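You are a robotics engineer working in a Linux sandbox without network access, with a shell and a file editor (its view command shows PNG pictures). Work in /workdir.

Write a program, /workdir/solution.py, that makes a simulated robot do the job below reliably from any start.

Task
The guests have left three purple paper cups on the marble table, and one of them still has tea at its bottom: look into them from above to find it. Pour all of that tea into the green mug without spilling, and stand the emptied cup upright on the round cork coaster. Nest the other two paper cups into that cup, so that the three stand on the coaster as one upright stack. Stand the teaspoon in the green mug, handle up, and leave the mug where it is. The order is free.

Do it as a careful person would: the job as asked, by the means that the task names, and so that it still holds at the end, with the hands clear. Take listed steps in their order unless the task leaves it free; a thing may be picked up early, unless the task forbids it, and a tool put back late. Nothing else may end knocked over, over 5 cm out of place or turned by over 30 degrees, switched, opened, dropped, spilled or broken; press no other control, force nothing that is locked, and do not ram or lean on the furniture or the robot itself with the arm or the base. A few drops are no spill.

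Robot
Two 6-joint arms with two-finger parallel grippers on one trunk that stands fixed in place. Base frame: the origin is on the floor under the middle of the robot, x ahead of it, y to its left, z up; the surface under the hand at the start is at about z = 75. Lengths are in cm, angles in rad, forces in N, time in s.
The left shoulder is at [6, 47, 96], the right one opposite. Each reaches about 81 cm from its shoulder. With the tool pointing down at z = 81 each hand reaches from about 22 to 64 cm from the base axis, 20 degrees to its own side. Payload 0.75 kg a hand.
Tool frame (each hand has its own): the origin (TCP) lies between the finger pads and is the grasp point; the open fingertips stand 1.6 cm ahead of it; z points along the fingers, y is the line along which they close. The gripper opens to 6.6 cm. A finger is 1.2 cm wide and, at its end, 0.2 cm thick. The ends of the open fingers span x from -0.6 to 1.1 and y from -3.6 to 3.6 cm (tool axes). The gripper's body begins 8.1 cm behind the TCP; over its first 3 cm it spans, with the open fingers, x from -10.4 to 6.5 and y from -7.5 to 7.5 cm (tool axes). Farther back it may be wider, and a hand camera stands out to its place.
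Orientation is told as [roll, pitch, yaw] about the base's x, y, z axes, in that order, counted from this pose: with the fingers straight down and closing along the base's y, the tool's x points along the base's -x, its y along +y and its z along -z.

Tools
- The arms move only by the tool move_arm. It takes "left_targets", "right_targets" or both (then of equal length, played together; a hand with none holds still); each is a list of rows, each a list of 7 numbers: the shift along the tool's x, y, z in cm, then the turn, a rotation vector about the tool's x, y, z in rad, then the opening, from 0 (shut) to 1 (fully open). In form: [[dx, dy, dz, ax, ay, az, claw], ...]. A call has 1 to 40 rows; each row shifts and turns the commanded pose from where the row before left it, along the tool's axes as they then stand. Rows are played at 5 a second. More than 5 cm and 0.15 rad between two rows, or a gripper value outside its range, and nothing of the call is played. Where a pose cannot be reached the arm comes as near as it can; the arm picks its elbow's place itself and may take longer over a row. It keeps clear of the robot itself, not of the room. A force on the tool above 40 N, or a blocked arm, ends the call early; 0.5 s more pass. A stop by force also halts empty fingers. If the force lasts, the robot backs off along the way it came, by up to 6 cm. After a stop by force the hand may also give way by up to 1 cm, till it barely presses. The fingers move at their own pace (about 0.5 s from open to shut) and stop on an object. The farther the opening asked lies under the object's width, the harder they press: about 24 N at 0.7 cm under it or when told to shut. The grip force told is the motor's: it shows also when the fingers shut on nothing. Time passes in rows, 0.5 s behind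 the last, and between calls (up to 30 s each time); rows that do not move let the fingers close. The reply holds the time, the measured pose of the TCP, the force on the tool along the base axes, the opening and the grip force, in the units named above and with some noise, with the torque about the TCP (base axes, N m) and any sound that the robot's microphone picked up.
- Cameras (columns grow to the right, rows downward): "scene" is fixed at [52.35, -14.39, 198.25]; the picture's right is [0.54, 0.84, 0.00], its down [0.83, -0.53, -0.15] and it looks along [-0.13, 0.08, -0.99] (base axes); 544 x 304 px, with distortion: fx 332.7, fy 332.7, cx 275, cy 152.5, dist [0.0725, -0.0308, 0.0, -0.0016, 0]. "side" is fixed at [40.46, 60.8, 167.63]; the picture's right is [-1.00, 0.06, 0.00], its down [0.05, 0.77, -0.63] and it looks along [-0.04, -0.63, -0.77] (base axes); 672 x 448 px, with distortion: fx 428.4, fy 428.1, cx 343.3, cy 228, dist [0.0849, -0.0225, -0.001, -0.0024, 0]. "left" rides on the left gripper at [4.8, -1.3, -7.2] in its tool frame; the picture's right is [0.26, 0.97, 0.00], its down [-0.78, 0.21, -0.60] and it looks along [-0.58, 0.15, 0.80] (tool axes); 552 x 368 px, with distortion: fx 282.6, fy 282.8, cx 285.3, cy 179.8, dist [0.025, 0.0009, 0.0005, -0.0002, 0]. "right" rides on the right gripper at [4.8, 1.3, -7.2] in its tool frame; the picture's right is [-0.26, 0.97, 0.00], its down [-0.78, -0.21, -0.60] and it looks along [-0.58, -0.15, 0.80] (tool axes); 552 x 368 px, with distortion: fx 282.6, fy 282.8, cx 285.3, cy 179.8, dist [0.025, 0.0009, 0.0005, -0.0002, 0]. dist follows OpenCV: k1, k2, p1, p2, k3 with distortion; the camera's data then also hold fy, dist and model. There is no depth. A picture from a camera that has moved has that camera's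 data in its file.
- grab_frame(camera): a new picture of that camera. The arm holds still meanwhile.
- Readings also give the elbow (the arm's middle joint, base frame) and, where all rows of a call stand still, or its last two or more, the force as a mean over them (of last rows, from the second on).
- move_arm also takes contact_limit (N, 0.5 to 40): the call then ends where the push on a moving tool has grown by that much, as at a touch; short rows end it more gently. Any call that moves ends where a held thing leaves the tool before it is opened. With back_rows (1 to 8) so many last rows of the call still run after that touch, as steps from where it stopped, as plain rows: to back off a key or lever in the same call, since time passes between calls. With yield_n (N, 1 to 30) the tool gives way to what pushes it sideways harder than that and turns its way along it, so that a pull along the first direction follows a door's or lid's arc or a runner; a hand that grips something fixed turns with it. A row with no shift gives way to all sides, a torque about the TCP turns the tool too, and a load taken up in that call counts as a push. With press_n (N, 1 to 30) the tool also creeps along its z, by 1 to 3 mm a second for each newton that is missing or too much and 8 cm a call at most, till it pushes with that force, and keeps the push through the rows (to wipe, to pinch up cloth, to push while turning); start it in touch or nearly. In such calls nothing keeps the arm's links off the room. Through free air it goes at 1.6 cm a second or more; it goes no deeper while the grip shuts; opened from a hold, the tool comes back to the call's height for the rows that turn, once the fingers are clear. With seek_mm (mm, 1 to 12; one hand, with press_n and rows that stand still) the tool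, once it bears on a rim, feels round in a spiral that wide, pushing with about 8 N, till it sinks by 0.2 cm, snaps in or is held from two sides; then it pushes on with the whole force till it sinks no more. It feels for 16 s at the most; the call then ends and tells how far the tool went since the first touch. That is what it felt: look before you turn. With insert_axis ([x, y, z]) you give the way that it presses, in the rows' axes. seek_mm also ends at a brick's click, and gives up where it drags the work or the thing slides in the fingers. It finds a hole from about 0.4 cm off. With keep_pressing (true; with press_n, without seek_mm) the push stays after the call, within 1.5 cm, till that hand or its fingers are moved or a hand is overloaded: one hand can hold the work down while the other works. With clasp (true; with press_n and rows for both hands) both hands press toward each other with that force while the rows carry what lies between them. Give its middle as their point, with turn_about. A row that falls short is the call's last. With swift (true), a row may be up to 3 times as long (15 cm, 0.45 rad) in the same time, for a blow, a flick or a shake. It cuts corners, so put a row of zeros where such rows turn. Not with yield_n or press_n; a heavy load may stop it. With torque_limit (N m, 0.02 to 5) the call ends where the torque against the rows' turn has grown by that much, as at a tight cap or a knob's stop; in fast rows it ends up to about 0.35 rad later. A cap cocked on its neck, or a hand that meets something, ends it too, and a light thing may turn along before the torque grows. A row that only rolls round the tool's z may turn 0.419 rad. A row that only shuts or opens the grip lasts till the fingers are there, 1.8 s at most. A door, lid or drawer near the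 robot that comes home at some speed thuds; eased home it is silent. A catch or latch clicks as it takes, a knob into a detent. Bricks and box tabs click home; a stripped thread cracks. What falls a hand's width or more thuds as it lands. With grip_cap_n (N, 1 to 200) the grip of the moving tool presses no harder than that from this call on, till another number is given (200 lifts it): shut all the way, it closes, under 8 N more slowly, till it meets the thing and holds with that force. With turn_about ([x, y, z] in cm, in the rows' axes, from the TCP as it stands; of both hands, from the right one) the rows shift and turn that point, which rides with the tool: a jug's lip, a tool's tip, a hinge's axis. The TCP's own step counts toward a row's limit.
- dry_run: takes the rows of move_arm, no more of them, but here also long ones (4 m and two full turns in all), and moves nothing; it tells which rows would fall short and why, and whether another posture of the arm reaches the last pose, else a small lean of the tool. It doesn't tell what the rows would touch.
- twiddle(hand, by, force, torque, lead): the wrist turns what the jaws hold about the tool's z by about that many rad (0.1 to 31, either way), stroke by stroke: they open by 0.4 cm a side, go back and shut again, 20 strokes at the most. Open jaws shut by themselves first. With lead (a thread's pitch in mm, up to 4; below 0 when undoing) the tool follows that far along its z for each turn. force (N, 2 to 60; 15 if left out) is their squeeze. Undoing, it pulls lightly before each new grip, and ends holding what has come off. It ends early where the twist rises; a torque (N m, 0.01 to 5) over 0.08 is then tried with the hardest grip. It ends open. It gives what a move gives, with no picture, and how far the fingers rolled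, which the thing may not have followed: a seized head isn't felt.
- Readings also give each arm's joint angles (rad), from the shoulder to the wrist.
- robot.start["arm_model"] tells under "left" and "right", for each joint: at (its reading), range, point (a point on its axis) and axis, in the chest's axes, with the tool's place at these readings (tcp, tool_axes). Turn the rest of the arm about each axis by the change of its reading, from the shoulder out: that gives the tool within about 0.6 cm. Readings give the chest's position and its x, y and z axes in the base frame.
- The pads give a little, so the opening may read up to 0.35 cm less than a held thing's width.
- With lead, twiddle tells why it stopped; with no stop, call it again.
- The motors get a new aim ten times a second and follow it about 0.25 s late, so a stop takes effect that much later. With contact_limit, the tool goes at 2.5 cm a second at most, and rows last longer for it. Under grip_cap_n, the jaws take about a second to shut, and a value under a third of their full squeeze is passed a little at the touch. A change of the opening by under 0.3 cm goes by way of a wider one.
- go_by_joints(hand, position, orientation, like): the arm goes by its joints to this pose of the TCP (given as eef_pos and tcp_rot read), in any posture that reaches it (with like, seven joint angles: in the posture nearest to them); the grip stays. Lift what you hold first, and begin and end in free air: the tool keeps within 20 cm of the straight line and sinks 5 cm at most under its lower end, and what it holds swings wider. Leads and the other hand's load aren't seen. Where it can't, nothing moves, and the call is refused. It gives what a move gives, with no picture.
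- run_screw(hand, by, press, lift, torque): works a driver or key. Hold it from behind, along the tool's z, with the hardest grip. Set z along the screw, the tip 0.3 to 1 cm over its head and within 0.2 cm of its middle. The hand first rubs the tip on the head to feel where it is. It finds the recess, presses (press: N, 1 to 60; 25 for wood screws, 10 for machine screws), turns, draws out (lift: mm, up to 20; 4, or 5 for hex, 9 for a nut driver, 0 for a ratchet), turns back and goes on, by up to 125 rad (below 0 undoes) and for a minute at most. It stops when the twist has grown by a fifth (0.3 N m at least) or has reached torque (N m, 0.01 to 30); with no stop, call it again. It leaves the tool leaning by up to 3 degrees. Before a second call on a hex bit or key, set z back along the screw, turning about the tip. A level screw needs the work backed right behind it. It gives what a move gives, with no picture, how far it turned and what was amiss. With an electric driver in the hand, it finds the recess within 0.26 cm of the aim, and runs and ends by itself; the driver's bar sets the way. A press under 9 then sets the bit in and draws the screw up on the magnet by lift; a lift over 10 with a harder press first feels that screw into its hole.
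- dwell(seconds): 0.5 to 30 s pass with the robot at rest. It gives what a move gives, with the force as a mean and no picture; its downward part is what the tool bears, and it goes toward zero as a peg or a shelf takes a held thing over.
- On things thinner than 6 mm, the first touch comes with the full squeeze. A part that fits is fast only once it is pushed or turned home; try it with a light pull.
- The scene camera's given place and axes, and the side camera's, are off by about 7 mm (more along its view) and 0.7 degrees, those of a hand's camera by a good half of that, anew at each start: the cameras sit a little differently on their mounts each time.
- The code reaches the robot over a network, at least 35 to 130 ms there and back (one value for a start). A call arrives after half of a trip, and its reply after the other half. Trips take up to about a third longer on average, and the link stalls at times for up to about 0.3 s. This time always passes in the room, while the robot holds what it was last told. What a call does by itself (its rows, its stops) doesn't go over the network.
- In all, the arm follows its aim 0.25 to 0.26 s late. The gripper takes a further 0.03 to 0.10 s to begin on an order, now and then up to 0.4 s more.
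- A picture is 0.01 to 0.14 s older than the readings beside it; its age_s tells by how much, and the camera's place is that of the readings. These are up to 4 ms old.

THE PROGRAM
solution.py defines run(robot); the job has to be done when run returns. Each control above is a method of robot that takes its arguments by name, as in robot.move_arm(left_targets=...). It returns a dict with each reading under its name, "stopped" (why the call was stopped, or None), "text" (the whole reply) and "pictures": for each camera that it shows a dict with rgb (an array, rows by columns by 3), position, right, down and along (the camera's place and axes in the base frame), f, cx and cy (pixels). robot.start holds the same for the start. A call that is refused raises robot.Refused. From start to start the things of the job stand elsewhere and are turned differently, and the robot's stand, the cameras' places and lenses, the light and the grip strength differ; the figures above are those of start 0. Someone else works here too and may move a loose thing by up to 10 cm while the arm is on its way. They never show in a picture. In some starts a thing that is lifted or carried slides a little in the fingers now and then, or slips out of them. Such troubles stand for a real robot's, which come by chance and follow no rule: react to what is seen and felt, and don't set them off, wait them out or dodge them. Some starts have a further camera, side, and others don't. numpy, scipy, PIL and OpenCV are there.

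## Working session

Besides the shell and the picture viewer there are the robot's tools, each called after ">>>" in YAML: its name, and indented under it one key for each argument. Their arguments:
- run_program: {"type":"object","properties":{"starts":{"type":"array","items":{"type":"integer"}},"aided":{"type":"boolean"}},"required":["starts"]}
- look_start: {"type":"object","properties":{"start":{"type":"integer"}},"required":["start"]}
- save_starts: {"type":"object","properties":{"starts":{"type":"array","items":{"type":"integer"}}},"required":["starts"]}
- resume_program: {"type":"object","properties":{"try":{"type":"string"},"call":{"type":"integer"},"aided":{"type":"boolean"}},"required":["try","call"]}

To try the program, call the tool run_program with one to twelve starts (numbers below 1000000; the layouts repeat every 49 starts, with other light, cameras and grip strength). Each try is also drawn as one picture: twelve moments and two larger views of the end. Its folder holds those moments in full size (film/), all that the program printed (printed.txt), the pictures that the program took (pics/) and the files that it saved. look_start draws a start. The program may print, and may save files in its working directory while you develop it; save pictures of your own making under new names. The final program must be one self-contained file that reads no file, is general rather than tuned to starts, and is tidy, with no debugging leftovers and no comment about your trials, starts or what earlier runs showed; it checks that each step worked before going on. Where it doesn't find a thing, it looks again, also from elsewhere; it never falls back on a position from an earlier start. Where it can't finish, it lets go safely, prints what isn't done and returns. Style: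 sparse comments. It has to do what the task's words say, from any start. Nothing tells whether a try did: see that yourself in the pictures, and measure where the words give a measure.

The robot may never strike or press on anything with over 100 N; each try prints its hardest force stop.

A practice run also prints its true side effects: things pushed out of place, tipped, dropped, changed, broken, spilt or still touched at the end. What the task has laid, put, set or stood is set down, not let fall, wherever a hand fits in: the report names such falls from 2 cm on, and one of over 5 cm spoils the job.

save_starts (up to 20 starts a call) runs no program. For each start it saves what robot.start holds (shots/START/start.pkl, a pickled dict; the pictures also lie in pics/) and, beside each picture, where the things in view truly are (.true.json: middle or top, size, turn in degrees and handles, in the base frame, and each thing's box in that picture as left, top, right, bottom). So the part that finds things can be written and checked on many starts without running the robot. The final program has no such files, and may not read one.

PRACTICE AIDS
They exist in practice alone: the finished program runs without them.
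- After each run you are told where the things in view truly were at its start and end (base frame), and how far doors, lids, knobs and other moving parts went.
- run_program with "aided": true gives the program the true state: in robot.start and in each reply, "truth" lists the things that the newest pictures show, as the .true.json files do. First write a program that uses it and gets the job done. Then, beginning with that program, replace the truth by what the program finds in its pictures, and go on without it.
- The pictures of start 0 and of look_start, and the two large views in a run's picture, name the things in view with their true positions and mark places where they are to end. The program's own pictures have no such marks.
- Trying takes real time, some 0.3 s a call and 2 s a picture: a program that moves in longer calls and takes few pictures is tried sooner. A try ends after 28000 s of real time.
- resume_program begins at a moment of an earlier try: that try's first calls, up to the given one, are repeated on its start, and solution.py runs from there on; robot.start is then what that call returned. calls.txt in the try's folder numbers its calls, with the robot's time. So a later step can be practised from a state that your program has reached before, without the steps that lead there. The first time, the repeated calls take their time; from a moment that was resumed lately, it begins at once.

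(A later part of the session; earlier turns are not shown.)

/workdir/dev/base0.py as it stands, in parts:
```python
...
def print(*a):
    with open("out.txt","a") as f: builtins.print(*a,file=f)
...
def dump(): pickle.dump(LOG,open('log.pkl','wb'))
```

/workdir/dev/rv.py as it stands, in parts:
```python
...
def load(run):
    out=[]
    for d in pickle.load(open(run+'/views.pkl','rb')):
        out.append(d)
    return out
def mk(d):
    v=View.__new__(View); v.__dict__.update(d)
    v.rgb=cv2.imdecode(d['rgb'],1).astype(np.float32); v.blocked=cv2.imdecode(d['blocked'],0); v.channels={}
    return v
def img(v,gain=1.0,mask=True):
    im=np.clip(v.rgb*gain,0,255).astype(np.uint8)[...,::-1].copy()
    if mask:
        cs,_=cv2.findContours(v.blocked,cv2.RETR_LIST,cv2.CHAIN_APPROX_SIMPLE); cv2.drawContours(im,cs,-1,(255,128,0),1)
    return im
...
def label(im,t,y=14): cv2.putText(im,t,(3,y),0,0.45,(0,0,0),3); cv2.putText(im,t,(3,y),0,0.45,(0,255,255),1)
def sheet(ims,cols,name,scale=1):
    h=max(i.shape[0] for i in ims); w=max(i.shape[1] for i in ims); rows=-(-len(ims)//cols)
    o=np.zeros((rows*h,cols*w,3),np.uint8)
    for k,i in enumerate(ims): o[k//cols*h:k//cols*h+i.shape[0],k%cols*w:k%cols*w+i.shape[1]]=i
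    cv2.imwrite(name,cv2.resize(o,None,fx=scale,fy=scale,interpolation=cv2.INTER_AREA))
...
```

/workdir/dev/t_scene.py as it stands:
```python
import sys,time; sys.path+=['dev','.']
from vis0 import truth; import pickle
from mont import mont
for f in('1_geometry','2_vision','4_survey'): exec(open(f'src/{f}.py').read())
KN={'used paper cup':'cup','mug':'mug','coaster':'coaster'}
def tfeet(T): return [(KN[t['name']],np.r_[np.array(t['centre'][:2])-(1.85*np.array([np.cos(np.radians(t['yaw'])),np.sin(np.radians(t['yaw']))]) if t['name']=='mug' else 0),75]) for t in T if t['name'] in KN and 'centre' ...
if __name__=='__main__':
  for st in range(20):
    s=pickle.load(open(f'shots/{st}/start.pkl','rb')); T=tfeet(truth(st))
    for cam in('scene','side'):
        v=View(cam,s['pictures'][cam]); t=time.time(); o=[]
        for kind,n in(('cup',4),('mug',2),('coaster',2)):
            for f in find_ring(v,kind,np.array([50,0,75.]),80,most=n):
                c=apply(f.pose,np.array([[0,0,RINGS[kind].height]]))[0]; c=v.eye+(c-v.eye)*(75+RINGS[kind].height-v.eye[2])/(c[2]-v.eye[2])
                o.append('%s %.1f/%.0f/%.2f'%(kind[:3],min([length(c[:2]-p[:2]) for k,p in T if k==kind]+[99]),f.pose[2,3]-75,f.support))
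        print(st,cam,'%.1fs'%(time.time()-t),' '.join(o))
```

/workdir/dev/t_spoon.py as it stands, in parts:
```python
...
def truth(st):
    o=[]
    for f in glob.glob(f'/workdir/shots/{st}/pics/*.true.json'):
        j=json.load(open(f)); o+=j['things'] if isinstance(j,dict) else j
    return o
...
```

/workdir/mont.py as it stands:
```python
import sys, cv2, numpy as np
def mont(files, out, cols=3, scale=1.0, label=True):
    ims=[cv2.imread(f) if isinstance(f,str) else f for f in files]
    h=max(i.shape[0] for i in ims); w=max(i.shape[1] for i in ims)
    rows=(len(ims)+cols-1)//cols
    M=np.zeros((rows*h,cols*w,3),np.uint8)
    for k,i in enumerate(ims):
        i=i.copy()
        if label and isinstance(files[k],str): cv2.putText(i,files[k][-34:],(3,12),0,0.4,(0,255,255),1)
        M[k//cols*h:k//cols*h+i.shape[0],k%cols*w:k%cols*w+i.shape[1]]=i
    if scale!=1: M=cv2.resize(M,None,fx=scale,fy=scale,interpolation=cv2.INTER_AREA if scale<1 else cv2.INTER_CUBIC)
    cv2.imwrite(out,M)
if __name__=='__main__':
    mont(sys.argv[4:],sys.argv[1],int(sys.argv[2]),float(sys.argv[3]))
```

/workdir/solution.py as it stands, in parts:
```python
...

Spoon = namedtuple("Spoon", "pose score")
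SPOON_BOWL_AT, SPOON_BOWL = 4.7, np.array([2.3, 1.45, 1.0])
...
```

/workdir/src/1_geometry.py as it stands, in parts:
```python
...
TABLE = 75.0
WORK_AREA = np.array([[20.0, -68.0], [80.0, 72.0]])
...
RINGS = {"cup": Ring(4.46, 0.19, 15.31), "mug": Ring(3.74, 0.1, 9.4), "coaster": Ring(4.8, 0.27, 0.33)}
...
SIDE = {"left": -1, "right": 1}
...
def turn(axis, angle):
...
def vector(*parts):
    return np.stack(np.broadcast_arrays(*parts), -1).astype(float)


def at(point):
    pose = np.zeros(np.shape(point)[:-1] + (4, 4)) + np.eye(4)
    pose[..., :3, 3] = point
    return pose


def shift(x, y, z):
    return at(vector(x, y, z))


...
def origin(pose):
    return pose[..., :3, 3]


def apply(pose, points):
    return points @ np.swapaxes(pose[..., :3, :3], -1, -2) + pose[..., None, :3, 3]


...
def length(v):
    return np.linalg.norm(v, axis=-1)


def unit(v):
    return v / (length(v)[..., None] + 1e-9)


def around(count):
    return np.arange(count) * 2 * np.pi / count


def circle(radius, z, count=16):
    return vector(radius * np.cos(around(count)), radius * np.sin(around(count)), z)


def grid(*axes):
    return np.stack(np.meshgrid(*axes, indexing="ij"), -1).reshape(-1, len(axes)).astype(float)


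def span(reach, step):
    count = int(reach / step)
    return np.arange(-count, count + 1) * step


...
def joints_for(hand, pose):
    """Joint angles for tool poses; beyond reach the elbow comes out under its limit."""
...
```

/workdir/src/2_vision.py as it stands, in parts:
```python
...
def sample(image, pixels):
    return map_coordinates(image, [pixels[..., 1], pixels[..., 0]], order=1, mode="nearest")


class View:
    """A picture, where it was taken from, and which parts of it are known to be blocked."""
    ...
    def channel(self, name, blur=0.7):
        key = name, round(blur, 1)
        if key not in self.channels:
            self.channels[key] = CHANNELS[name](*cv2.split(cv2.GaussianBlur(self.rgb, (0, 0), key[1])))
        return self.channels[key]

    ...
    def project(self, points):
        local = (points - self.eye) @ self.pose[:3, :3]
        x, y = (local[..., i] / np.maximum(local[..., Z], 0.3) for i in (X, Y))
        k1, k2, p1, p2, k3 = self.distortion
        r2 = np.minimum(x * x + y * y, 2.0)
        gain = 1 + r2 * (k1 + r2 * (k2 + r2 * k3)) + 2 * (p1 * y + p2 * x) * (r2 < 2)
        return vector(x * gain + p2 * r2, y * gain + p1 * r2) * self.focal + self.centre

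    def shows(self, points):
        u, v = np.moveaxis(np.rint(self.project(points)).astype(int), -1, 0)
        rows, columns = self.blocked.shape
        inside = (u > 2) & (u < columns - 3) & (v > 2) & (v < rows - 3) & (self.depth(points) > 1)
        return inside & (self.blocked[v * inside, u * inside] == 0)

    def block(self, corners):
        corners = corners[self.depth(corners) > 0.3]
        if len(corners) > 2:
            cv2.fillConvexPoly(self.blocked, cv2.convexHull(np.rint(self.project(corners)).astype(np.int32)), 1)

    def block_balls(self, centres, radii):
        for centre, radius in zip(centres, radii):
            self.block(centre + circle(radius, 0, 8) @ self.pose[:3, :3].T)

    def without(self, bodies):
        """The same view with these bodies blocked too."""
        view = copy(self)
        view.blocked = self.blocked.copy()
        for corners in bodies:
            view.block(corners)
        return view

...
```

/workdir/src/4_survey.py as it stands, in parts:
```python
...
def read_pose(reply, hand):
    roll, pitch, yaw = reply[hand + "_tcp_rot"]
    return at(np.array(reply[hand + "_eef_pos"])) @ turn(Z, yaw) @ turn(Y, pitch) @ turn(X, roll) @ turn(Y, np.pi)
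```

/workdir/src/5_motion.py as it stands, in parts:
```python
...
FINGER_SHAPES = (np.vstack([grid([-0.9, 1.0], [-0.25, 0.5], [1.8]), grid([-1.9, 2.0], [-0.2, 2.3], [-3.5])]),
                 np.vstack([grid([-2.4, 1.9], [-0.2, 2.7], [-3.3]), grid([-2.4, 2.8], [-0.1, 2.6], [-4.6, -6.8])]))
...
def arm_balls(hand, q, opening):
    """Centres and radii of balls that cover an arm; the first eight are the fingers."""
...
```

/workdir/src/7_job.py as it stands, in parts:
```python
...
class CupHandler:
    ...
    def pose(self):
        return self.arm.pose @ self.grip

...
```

View /workdir/v/a.png

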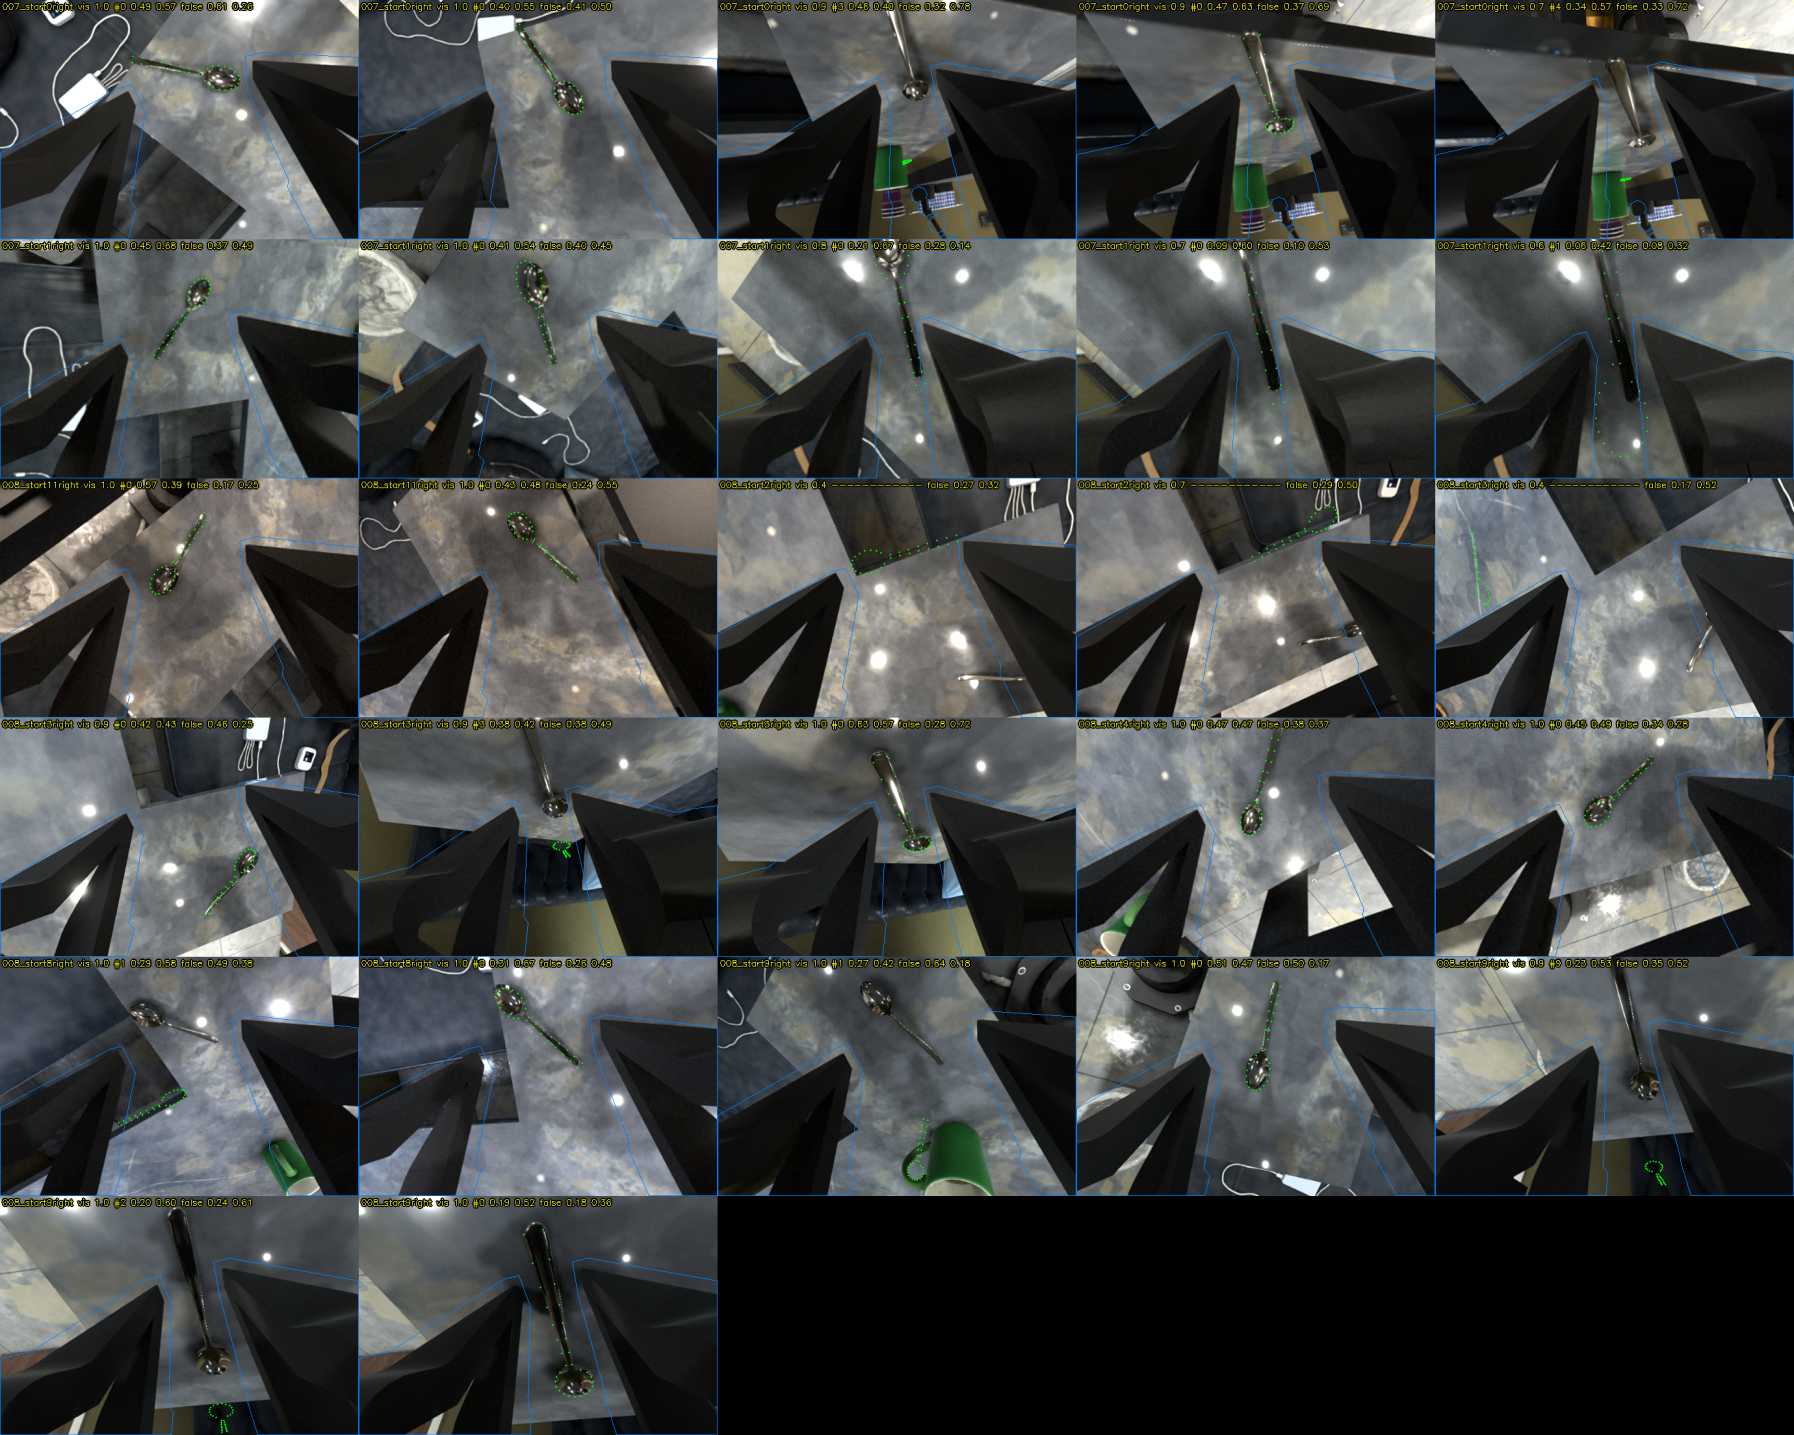

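```bash
cd /workdir && cat > dev/mk_sp.py <<'E'
import sys,time; sys.path+=['dev','.']
from rv import *
import json,glob,os
from t_spoon import truth
from t_scene import tfeet
D=[]
def bodies(T): return [p+np.vstack([circle(7.5,0),circle(7.5,RINGS[k].height)]) for k,p in T]
for st in range(20):
    s=pickle.load(open(f'shots/{st}/start.pkl','rb')); t=[t for t in truth(st) if t['name']=='teaspoon'][0]
    for cam in('scene','side','right'):
        v=View(cam,s['pictures'][cam])
        for h in SIDE:
            T=read_pose(s,h)
            if h==cam:
                for sh in FINGER_SHAPES:
                    for sg in(1,-1): v.block(apply(T,(sh+[0,3.3,0])*[1,sg,1]))
            else: v.block_balls(*arm_balls(h,joints_for(h,T),6.6))
        v=v.without(bodies(tfeet(truth(st))))
        D.append(('s%d'%st,'far' if cam=='right' else cam,v,t,9 if cam=='right' else 4))
for run in sorted(glob.glob('runs/0*')):
    if int(run[5:8])<7: continue
    try: L=load(run)
    except Exception: continue
    for d in L:
        t=[t for t in d['truth'] if t['name']=='teaspoon' and 'centre' in t]
        if not t or t[0]['centre'][2]>76 or d['camera']!='right': continue
        if not (any('spoon' in w for w in d['why']) or 'calibrate' in d['why']): continue
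        v=mk(d).without(bodies([(k,f) for k,f,b in d['things']]))
        D.append((run[6:8]+'_'+run[14:]+' %d'%d['n'],'cal' if 'calibrate' in d['why'] else 'hand' if 'look_at' in d['why'] else 'close',v,t[0],2.5))
for n,k,v,t,tol in D: v.rgb=v.rgb.astype(np.uint8)
pickle.dump([(n,k,v.__dict__,t,tol) for n,k,v,t,tol in D],open('/tmp/sp.pkl','wb')); print(len(D))
E
python3 dev/mk_sp.py; nproc
cat > dev/t_sp2.py <<'E'
import sys,time; sys.path+=['dev','.']
from rv import *
from scipy.ndimage import gaussian_filter
from multiprocessing import Pool
cv2.setNumThreads(1)
exec(open('src/3_spoon.py').read())
D=[d for d in pickle.load(open('/tmp/sp.pkl','rb')) if d[1] in sys.argv[1:]]
def mkv(d):
    v=View.__new__(View); v.__dict__.update(d); v.rgb=v.rgb.astype(np.float32); v.channels={}; return v
def one(i):
    n,k,d,t,tol=D[i]; v=mkv(d); F=SpoonFinder(v,*WORK_AREA).spoons()
    ok=[length(origin(f.pose)[:2]-t['centre'][:2])<tol and f.pose[:2,0]@[np.cos(np.radians(t['yaw'])),np.sin(np.radians(t['yaw']))]>.95 for f in F]
    P=at(np.array(t['centre']))@turn(Z,np.radians(t['yaw'])); vis=v.shows(apply(P,grid(np.arange(-7,8),[-1,1],[0]))).mean()
    T=[(i,f) for i,(f,o) in enumerate(zip(F,ok)) if o]; W=[f for f,o in zip(F,ok) if not o]
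    return i,n,k,vis,(T[0] if T else None),(W[0] if W else None)
if __name__=='__main__':
    t0=time.time(); R=Pool(4).map(one,range(len(D))); ims=[]
    for kind in sys.argv[1:]:
        r=[x for x in R if x[2]==kind]; vis=[x for x in r if x[3]>0.9]
        if not r: continue
        print(kind,'ranks',[x[4][0] if x[4] else -1 for x in vis])
        print('  true ',' '.join('%.2f'%s for s in sorted(x[4][1].score if x[4] else 0 for x in vis)))
        print('  false',' '.join('%.2f'%s for s in sorted((x[5].score for x in r if x[5]),reverse=True)[:16]))
        show=[(x,x[4][1],(0,255,0)) for x in sorted([x for x in vis if x[4]],key=lambda x:x[4][1].score)[:4]]+[(x,x[5],(0,0,255)) for x in sorted([x for x in r if x[5]],key=lambda x:-x[5].score)[:4]]
        for x,f,col in show:
            v=mkv(D[x[0]][2]); g=grid(np.arange(-5,5,.05),np.arange(-10,10,.05),[0.9])[:,[1,0,2]]; p=v.project(apply(f.pose,g)).reshape(200,400,2).astype(np.float32)
            im=cv2.remap(img(v,1.3),p[...,0],p[...,1],cv2.INTER_LINEAR)
            for q in SpoonFinder.POINTS: cv2.circle(im,(int(200+20*q.real),int(100+20*q.imag)),1,col,-1)
            label(im,'%s %s %.2f'%(x[1],kind,f.score)); ims.append(im)
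    sheet(ims,4,'v/a.png'); print(time.time()-t0)
E
cat > src/3_spoon.py <<'E'

Spoon = namedtuple("Spoon", "pose score")
SPOON_BOWL_AT, SPOON_TIP = 4.75, 7.0


def spoon_outline():
    """Half of a lying spoon's outline as complex numbers, its normals and heights: first the bowl, then the handle."""
    rim, along = np.exp(1j * np.linspace(0.15, 2.65, 12)), np.linspace(1.8, -6.6, 12)
    points = np.r_[SPOON_BOWL_AT + 2.25 * rim.real + 1.42j * rim.imag, along + 1j * np.interp(along, [-6, 2], [0.4, 0.18])]
    normals = np.r_[rim.real / 2.25 + 1j * rim.imag / 1.42, np.full(12, 1j)]
    return points, normals / np.abs(normals), np.r_[np.full(12, 1.05), np.interp(along, [-7, 2], [0.25, 1.2])]


class SpoonFinder:
    """Looks for a spoon's shape that stands out from the calm marble on both of its sides."""

    CELL, HEIGHT = 0.1, TABLE + 1.0
    POINTS, NORMALS, HEIGHTS = spoon_outline()
    BOWL, HANDLE = np.s_[:12], np.s_[12:]

    def __init__(self, view, low, high):
        self.low, self.eye = complex(*low), view.eye
        ys, xs = (np.arange(low[i], high[i], self.CELL) for i in (Y, X))
        cells = vector(xs[None], ys[:, None], self.HEIGHT)
        self.places = xs[None] + 1j * ys[:, None]
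        light = np.log(sample(view.channel("light", 0.5), view.project(cells)) + 15)
        self.shown = np.pad((view.shows(cells) & (unit(view.eye - cells)[..., Z] > 0.35))[1:-1, 1:-1], 1)
        disc = cv2.getStructuringElement(cv2.MORPH_ELLIPSE, (5, 5))
        self.range = np.stack([np.where(self.shown, spread(light, disc), np.nan) for spread in (cv2.erode, cv2.dilate)])

    def levels(self, points, heights, places, headings):
        eye = complex(*self.eye[:2])
        parallax = (self.eye[Z] - self.HEIGHT) / (self.eye[Z] - TABLE - heights)
        points = np.array([points, points.conj()])
        spots = (eye + (places[:, None, None] + headings[..., None, None] * points - eye) * parallax - self.low) / self.CELL
        rows, columns = (np.clip(np.rint(a).astype(int), 0, n - 1) for a, n in zip((spots.imag, spots.real), self.shown.shape))
        return self.range[:, rows, columns]

    def agreement(self, part, places, headings):
        points, normals, heights = self.POINTS[part], self.NORMALS[part], self.HEIGHTS[part]
        (low_in, high_in), (low_out, high_out) = (self.levels(points + d * normals, heights, places, headings) for d in (-0.25, 0.6))
        darker = low_out.min(1) - (low_in.max(1) if part == self.BOWL else low_in.min(1))
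        lighter = high_in.max(1) - high_out.max(1)
        unrest = high_out.max(1) - low_out.min(1)
        contrast = np.maximum(np.maximum(darker, 0.5 * lighter * (part != self.BOWL)), 0)
        return np.nan_to_num(contrast / (contrast + unrest + 0.05)).mean(-1)

    def best_of(self, places, headings):
        places, headings = (a.ravel() for a in np.broadcast_arrays(places, headings))
        score = np.sqrt(self.agreement(self.BOWL, places, headings) * self.agreement(self.HANDLE, places, headings))
        best = np.argmax(score)
        return places[best], headings[best], score[best]

    def spoons(self):
        """Likely spoons, best first; a pose's x runs from the handle to the bowl."""
        def square(reach, step):
            return (span(reach, step)[:, None] + 1j * span(reach, step)).reshape(-1, 1)

        centres = self.places[::4, ::4][self.shown[::4, ::4]]
        scores = np.max([self.agreement(self.BOWL, centres - heading * SPOON_BOWL_AT, heading)
                         for heading in np.exp(1j * around(5))], 0)
        found = []
        for _ in range(min(20, len(centres))):
            centre, headings = centres[np.argmax(scores)], np.exp(1j * around(150))
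            scores[np.abs(centres - centre) < 1.5] = -1
            place, heading, *_ = self.best_of(centre + square(0.3, 0.3) - headings * SPOON_BOWL_AT, headings)
            place, heading, *parts = self.best_of(place + square(0.5, 0.1), heading * np.exp(1j * span(0.06, 0.015)))
            found.append(Spoon(shift(place.real, place.imag, TABLE) @ turn(Z, np.angle(heading)), *parts))
        return sorted(found, key=lambda spoon: -spoon.score)


E
python3 dev/t_sp2.py scene side far cal hand
```

```text
164
2
scene ranks [0, -1, 0, 0, 0, 0, 0, 0, 0, 0, 0, 1, 0, 0, 0, 1, 0, 0, 0, 0]
  true  0.00 0.25 0.26 0.35 0.37 0.42 0.43 0.43 0.45 0.48 0.49 0.50 0.52 0.54 0.55 0.56 0.58 0.59 0.59 0.60
  false 0.37 0.36 0.35 0.34 0.34 0.34 0.34 0.31 0.30 0.29 0.29 0.29 0.29 0.28 0.27 0.24
side ranks [0, 0, 0, 0, 0, 0, 0, 0, 0, 0, 0, 0, 0, 0, 0, 2, -1]
  true  0.00 0.28 0.31 0.35 0.35 0.37 0.40 0.40 0.40 0.42 0.43 0.45 0.47 0.50 0.50 0.53 0.60
  false 0.42 0.41 0.37 0.36 0.36 0.35 0.34 0.34 0.33 0.31 0.31 0.30 0.29 0.29 0.29 0.29
far ranks [0, 0, 0, 0, 0, 0, 0, 0, 0, 0, 0]
  true  0.38 0.48 0.49 0.49 0.51 0.55 0.57 0.57 0.57 0.64 0.70
  false 0.38 0.37 0.35 0.34 0.34 0.33 0.32 0.31 0.31 0.30 0.30 0.29 0.28 0.28 0.27 0.27
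cal ranks []
  true  
  false 0.51 0.46 0.45 0.42 0.40 0.40 0.40 0.35 0.35 0.34 0.33 0.33 0.32 0.31 0.31 0.30
hand ranks [0, 0, 0, 0, 0, 0, 2, 0, 0, 0, 0, 0, 0]
  true  0.25 0.38 0.46 0.48 0.49 0.51 0.57 0.57 0.58 0.59 0.60 0.66 0.70
  false 0.39 0.36 0.35 0.33 0.32 0.31 0.31 0.29 0.29 0.28 0.27 0.27 0.26 0.26 0.25 0.24
79.47372269630432
```

View /workdir/v/a.png

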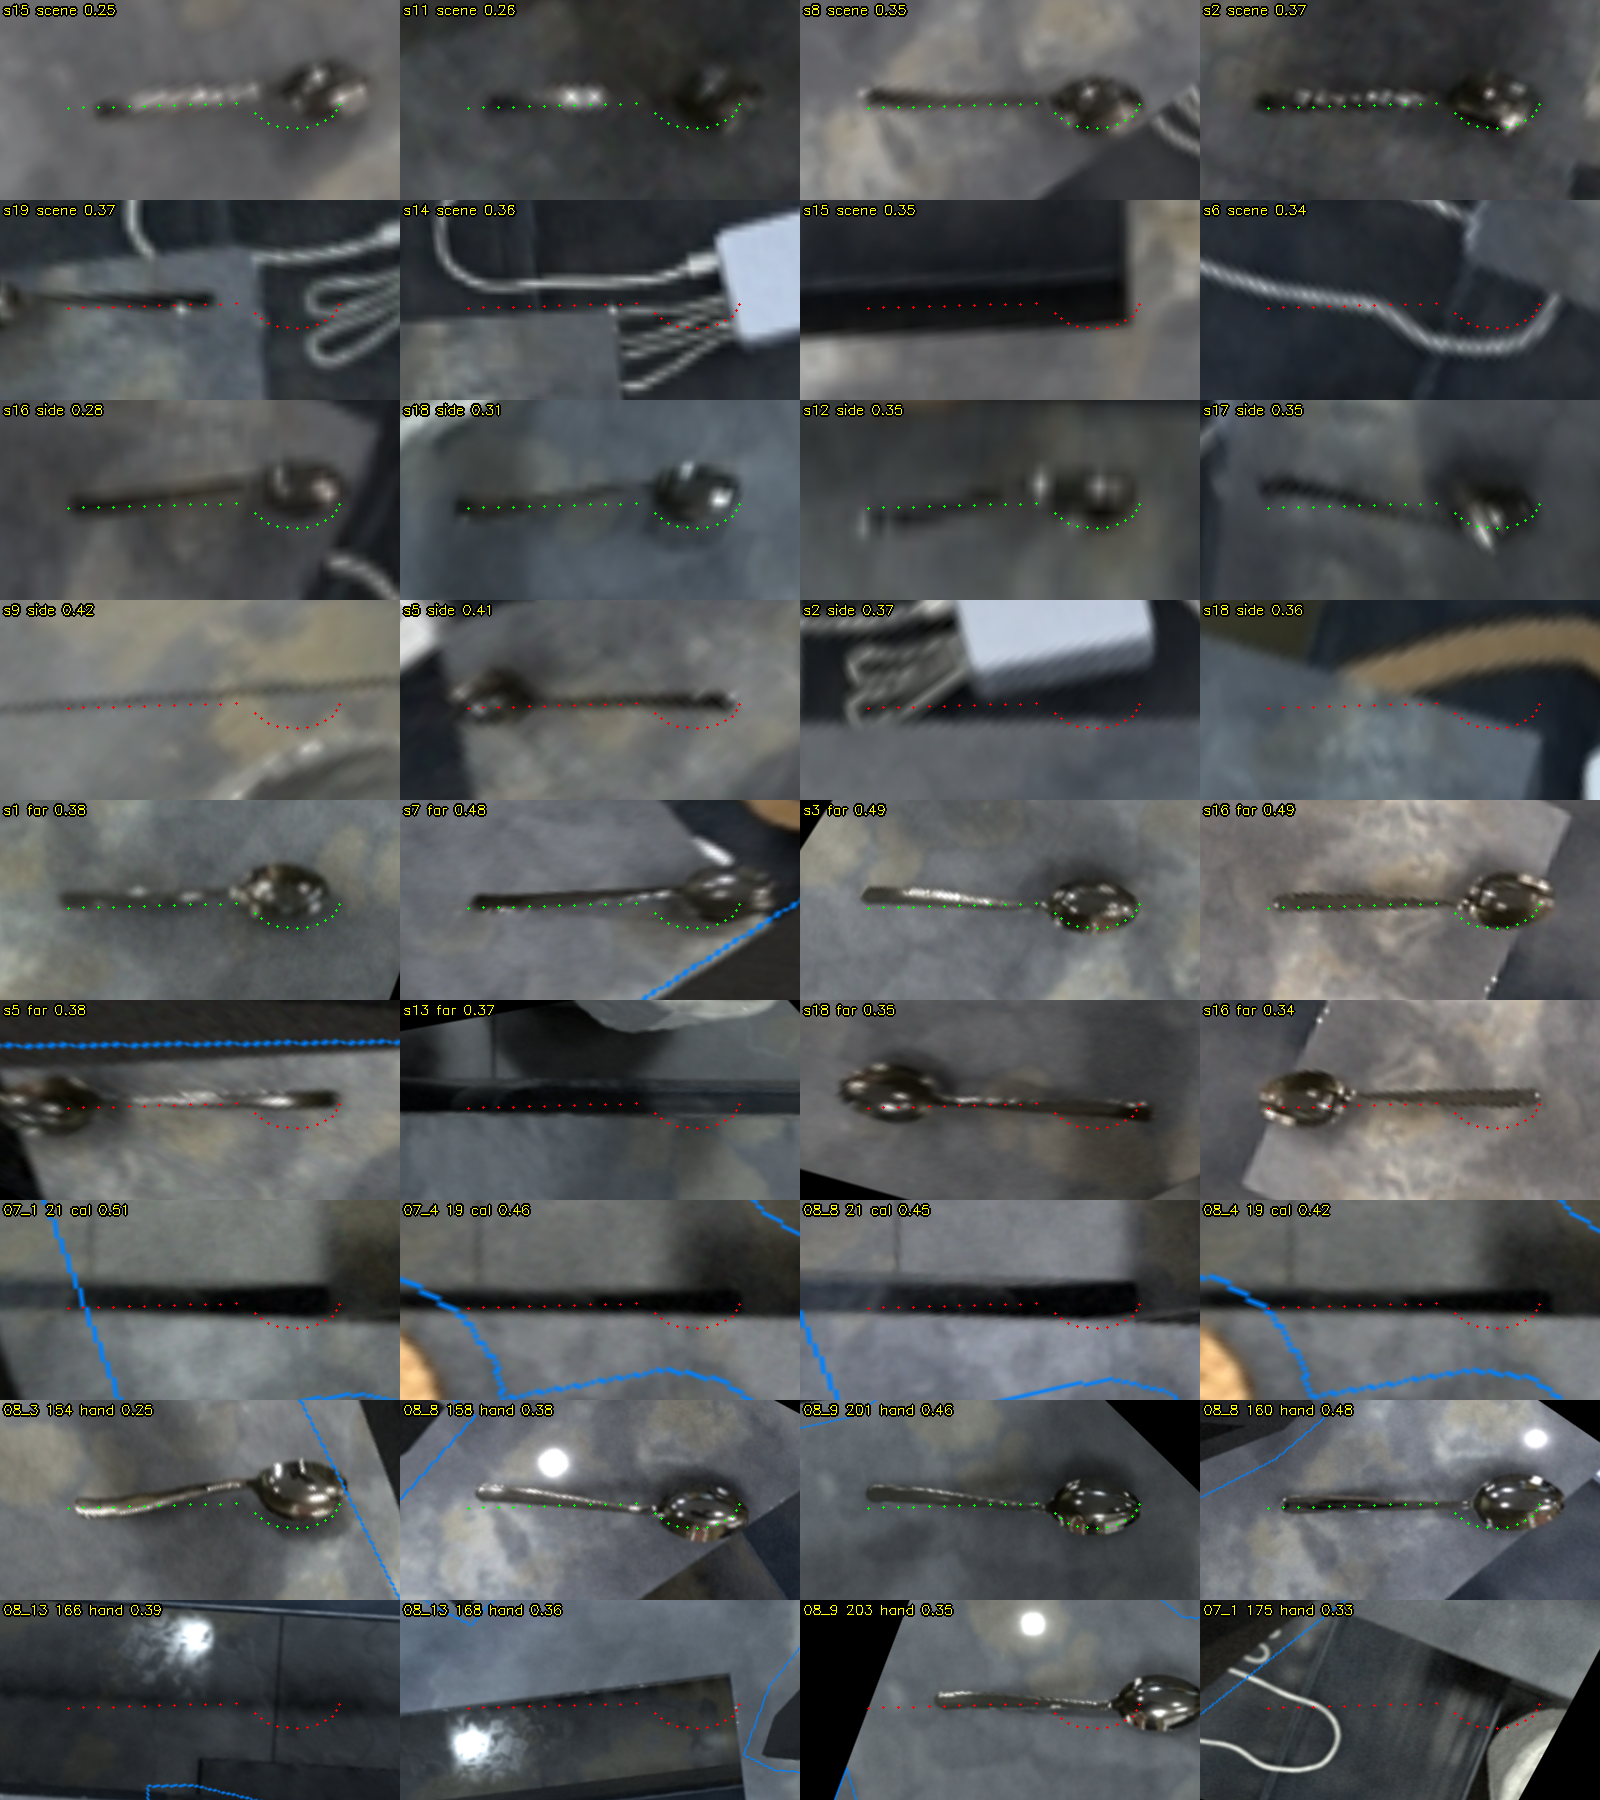

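```bash
cd /workdir && cat > src/3_spoon.py <<'E'

Spoon = namedtuple("Spoon", "pose score")
SPOON_BOWL_AT, SPOON_TIP = 4.75, 7.0


def spoon_outline():
    """Half of a lying spoon's outline as complex numbers, its normals and heights: first the bowl, then the handle."""
    rim, along = np.exp(1j * np.linspace(0.3, 2.6, 12)), np.linspace(1.8, -6.8, 12)
    points = np.r_[SPOON_BOWL_AT + 2.25 * rim.real + 1.42j * rim.imag, along + 1j * np.interp(along, [-6, 2], [0.4, 0.18])]
    normals = np.r_[rim.real / 2.25 + 1j * rim.imag / 1.42, np.full(12, 1j)]
    return points, normals / np.abs(normals), np.r_[np.full(12, 1.05), np.interp(along, [-5, 2], [0.25, 1.2])]


class SpoonFinder:
    """Looks for a spoon's shape that stands out from the calm marble on both of its sides."""

    CELL, HEIGHT = 0.1, TABLE + 1.0
    POINTS, NORMALS, HEIGHTS = spoon_outline()
    BOWL, HANDLE = np.s_[:12], np.s_[12:]

    def __init__(self, view, low, high):
        self.low, self.eye = complex(*low), view.eye
        ys, xs = (np.arange(low[i], high[i], self.CELL) for i in (Y, X))
        cells = vector(xs[None], ys[:, None], self.HEIGHT)
        self.places = xs[None] + 1j * ys[:, None]
        light = np.log(sample(view.channel("light", 0.5), view.project(cells)) + 15)
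        self.shown = np.pad((view.shows(cells) & (unit(view.eye - cells)[..., Z] > 0.35))[1:-1, 1:-1], 1)
        disc = cv2.getStructuringElement(cv2.MORPH_ELLIPSE, (5, 5))
        self.range = np.stack([np.where(self.shown, spread(light, disc), np.nan) for spread in (cv2.erode, cv2.dilate)])

    def levels(self, part, outwards, places, headings):
        eye = complex(*self.eye[:2])
        parallax = (self.eye[Z] - self.HEIGHT) / (self.eye[Z] - TABLE - self.HEIGHTS[part])
        points = self.POINTS[part] + outwards * self.NORMALS[part]
        points = np.array([points, points.conj()])
        spots = (eye + (places[:, None, None] + headings[..., None, None] * points - eye) * parallax - self.low) / self.CELL
        rows, columns = (np.clip(np.rint(a).astype(int), 0, n - 1) for a, n in zip((spots.imag, spots.real), self.shown.shape))
        return self.range[:, rows, columns]

    def agreement(self, part, places, headings):
        (low_in, high_in), (low_out, high_out) = (self.levels(part, d, places, headings) for d in (-0.25, 0.65))
        low, high = low_out.min(1, keepdims=True), high_out.max(1, keepdims=True)
        contrast = np.maximum(low - low_in, 0) + np.maximum(high_in - high, 0)
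        share = np.nan_to_num(contrast / (contrast + high - low + 0.08))
        if part == self.HANDLE:
            return np.sqrt(share.max(1).reshape(-1, 3, 4).mean(-1)).mean(-1) ** 2
        low_core, high_core = self.levels(part, -0.8, places, headings)
        glitter = np.nan_to_num(high_core - low_core).mean((1, 2))
        return share.min(1).mean(-1) * np.minimum(glitter / GL, 1)

    def best_of(self, places, headings):
        places, headings = (a.ravel() for a in np.broadcast_arrays(places, headings))
        score = np.sqrt(self.agreement(self.BOWL, places, headings) * self.agreement(self.HANDLE, places, headings))
        best = np.argmax(score)
        return places[best], headings[best], score[best]

    def spoons(self):
        """Likely spoons, best first; a pose's x runs from the handle to the bowl."""
        def square(reach, step):
            return (span(reach, step)[:, None] + 1j * span(reach, step)).reshape(-1, 1)

        centres = self.places[::3, ::3][self.shown[::3, ::3]]
        scores = np.max([self.agreement(self.BOWL, centres - heading * SPOON_BOWL_AT, heading)
                         for heading in np.exp(1j * around(5))], 0)
        found = []
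        for _ in range(min(20, len(centres))):
            centre, headings = centres[np.argmax(scores)], np.exp(1j * around(150))
            scores[np.abs(centres - centre) < 1.5] = -1
            place, heading, *_ = self.best_of(centre + square(0.3, 0.3) - headings * SPOON_BOWL_AT, headings)
            place, heading, *parts = self.best_of(place + square(0.5, 0.1), heading * np.exp(1j * span(0.06, 0.015)))
            found.append(Spoon(shift(place.real, place.imag, TABLE) @ turn(Z, np.angle(heading)), *parts))
        return sorted(found, key=lambda spoon: -spoon.score)

GL=0.4
E
python3 dev/t_sp2.py scene side far cal hand
```

```text
scene ranks [0, 0, 0, 0, 0, 0, 0, 0, 7, 0, 0, 1, 0, 0, 0, 1, 1, 0, 0, 0]
  true  0.30 0.31 0.37 0.38 0.40 0.46 0.46 0.47 0.48 0.48 0.48 0.49 0.51 0.53 0.53 0.53 0.53 0.57 0.59 0.61
  false 0.44 0.42 0.42 0.41 0.41 0.40 0.39 0.39 0.39 0.38 0.38 0.38 0.34 0.33 0.33 0.33
side ranks [0, 0, 2, 1, 1, -1, 0, 0, 1, 0, 0, 0, 0, 9, 4, 4, 6]
  true  0.00 0.26 0.28 0.31 0.32 0.32 0.34 0.37 0.38 0.39 0.40 0.42 0.45 0.47 0.50 0.58 0.68
  false 0.44 0.42 0.42 0.42 0.41 0.40 0.40 0.40 0.40 0.39 0.39 0.39 0.38 0.34 0.34 0.33
far ranks [0, 0, 0, 0, 0, 0, 0, 0, 0, 0, 0]
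  true  0.45 0.49 0.54 0.55 0.56 0.57 0.57 0.58 0.62 0.63 0.69
  false 0.44 0.40 0.40 0.38 0.38 0.38 0.37 0.37 0.37 0.33 0.32 0.32 0.32 0.32 0.31 0.28
cal ranks []
  true  
  false 0.52 0.50 0.45 0.43 0.43 0.42 0.42 0.39 0.39 0.38 0.37 0.37 0.34 0.32 0.32 0.30
hand ranks [0, 0, 0, 0, 0, 0, 0, 0, 0, 0, 0, 0, 0]
  true  0.41 0.46 0.51 0.58 0.58 0.59 0.59 0.60 0.60 0.61 0.65 0.69 0.72
  false 0.44 0.40 0.40 0.37 0.35 0.35 0.33 0.33 0.33 0.32 0.32 0.30 0.28 0.28 0.28 0.26
107.59650993347168
```

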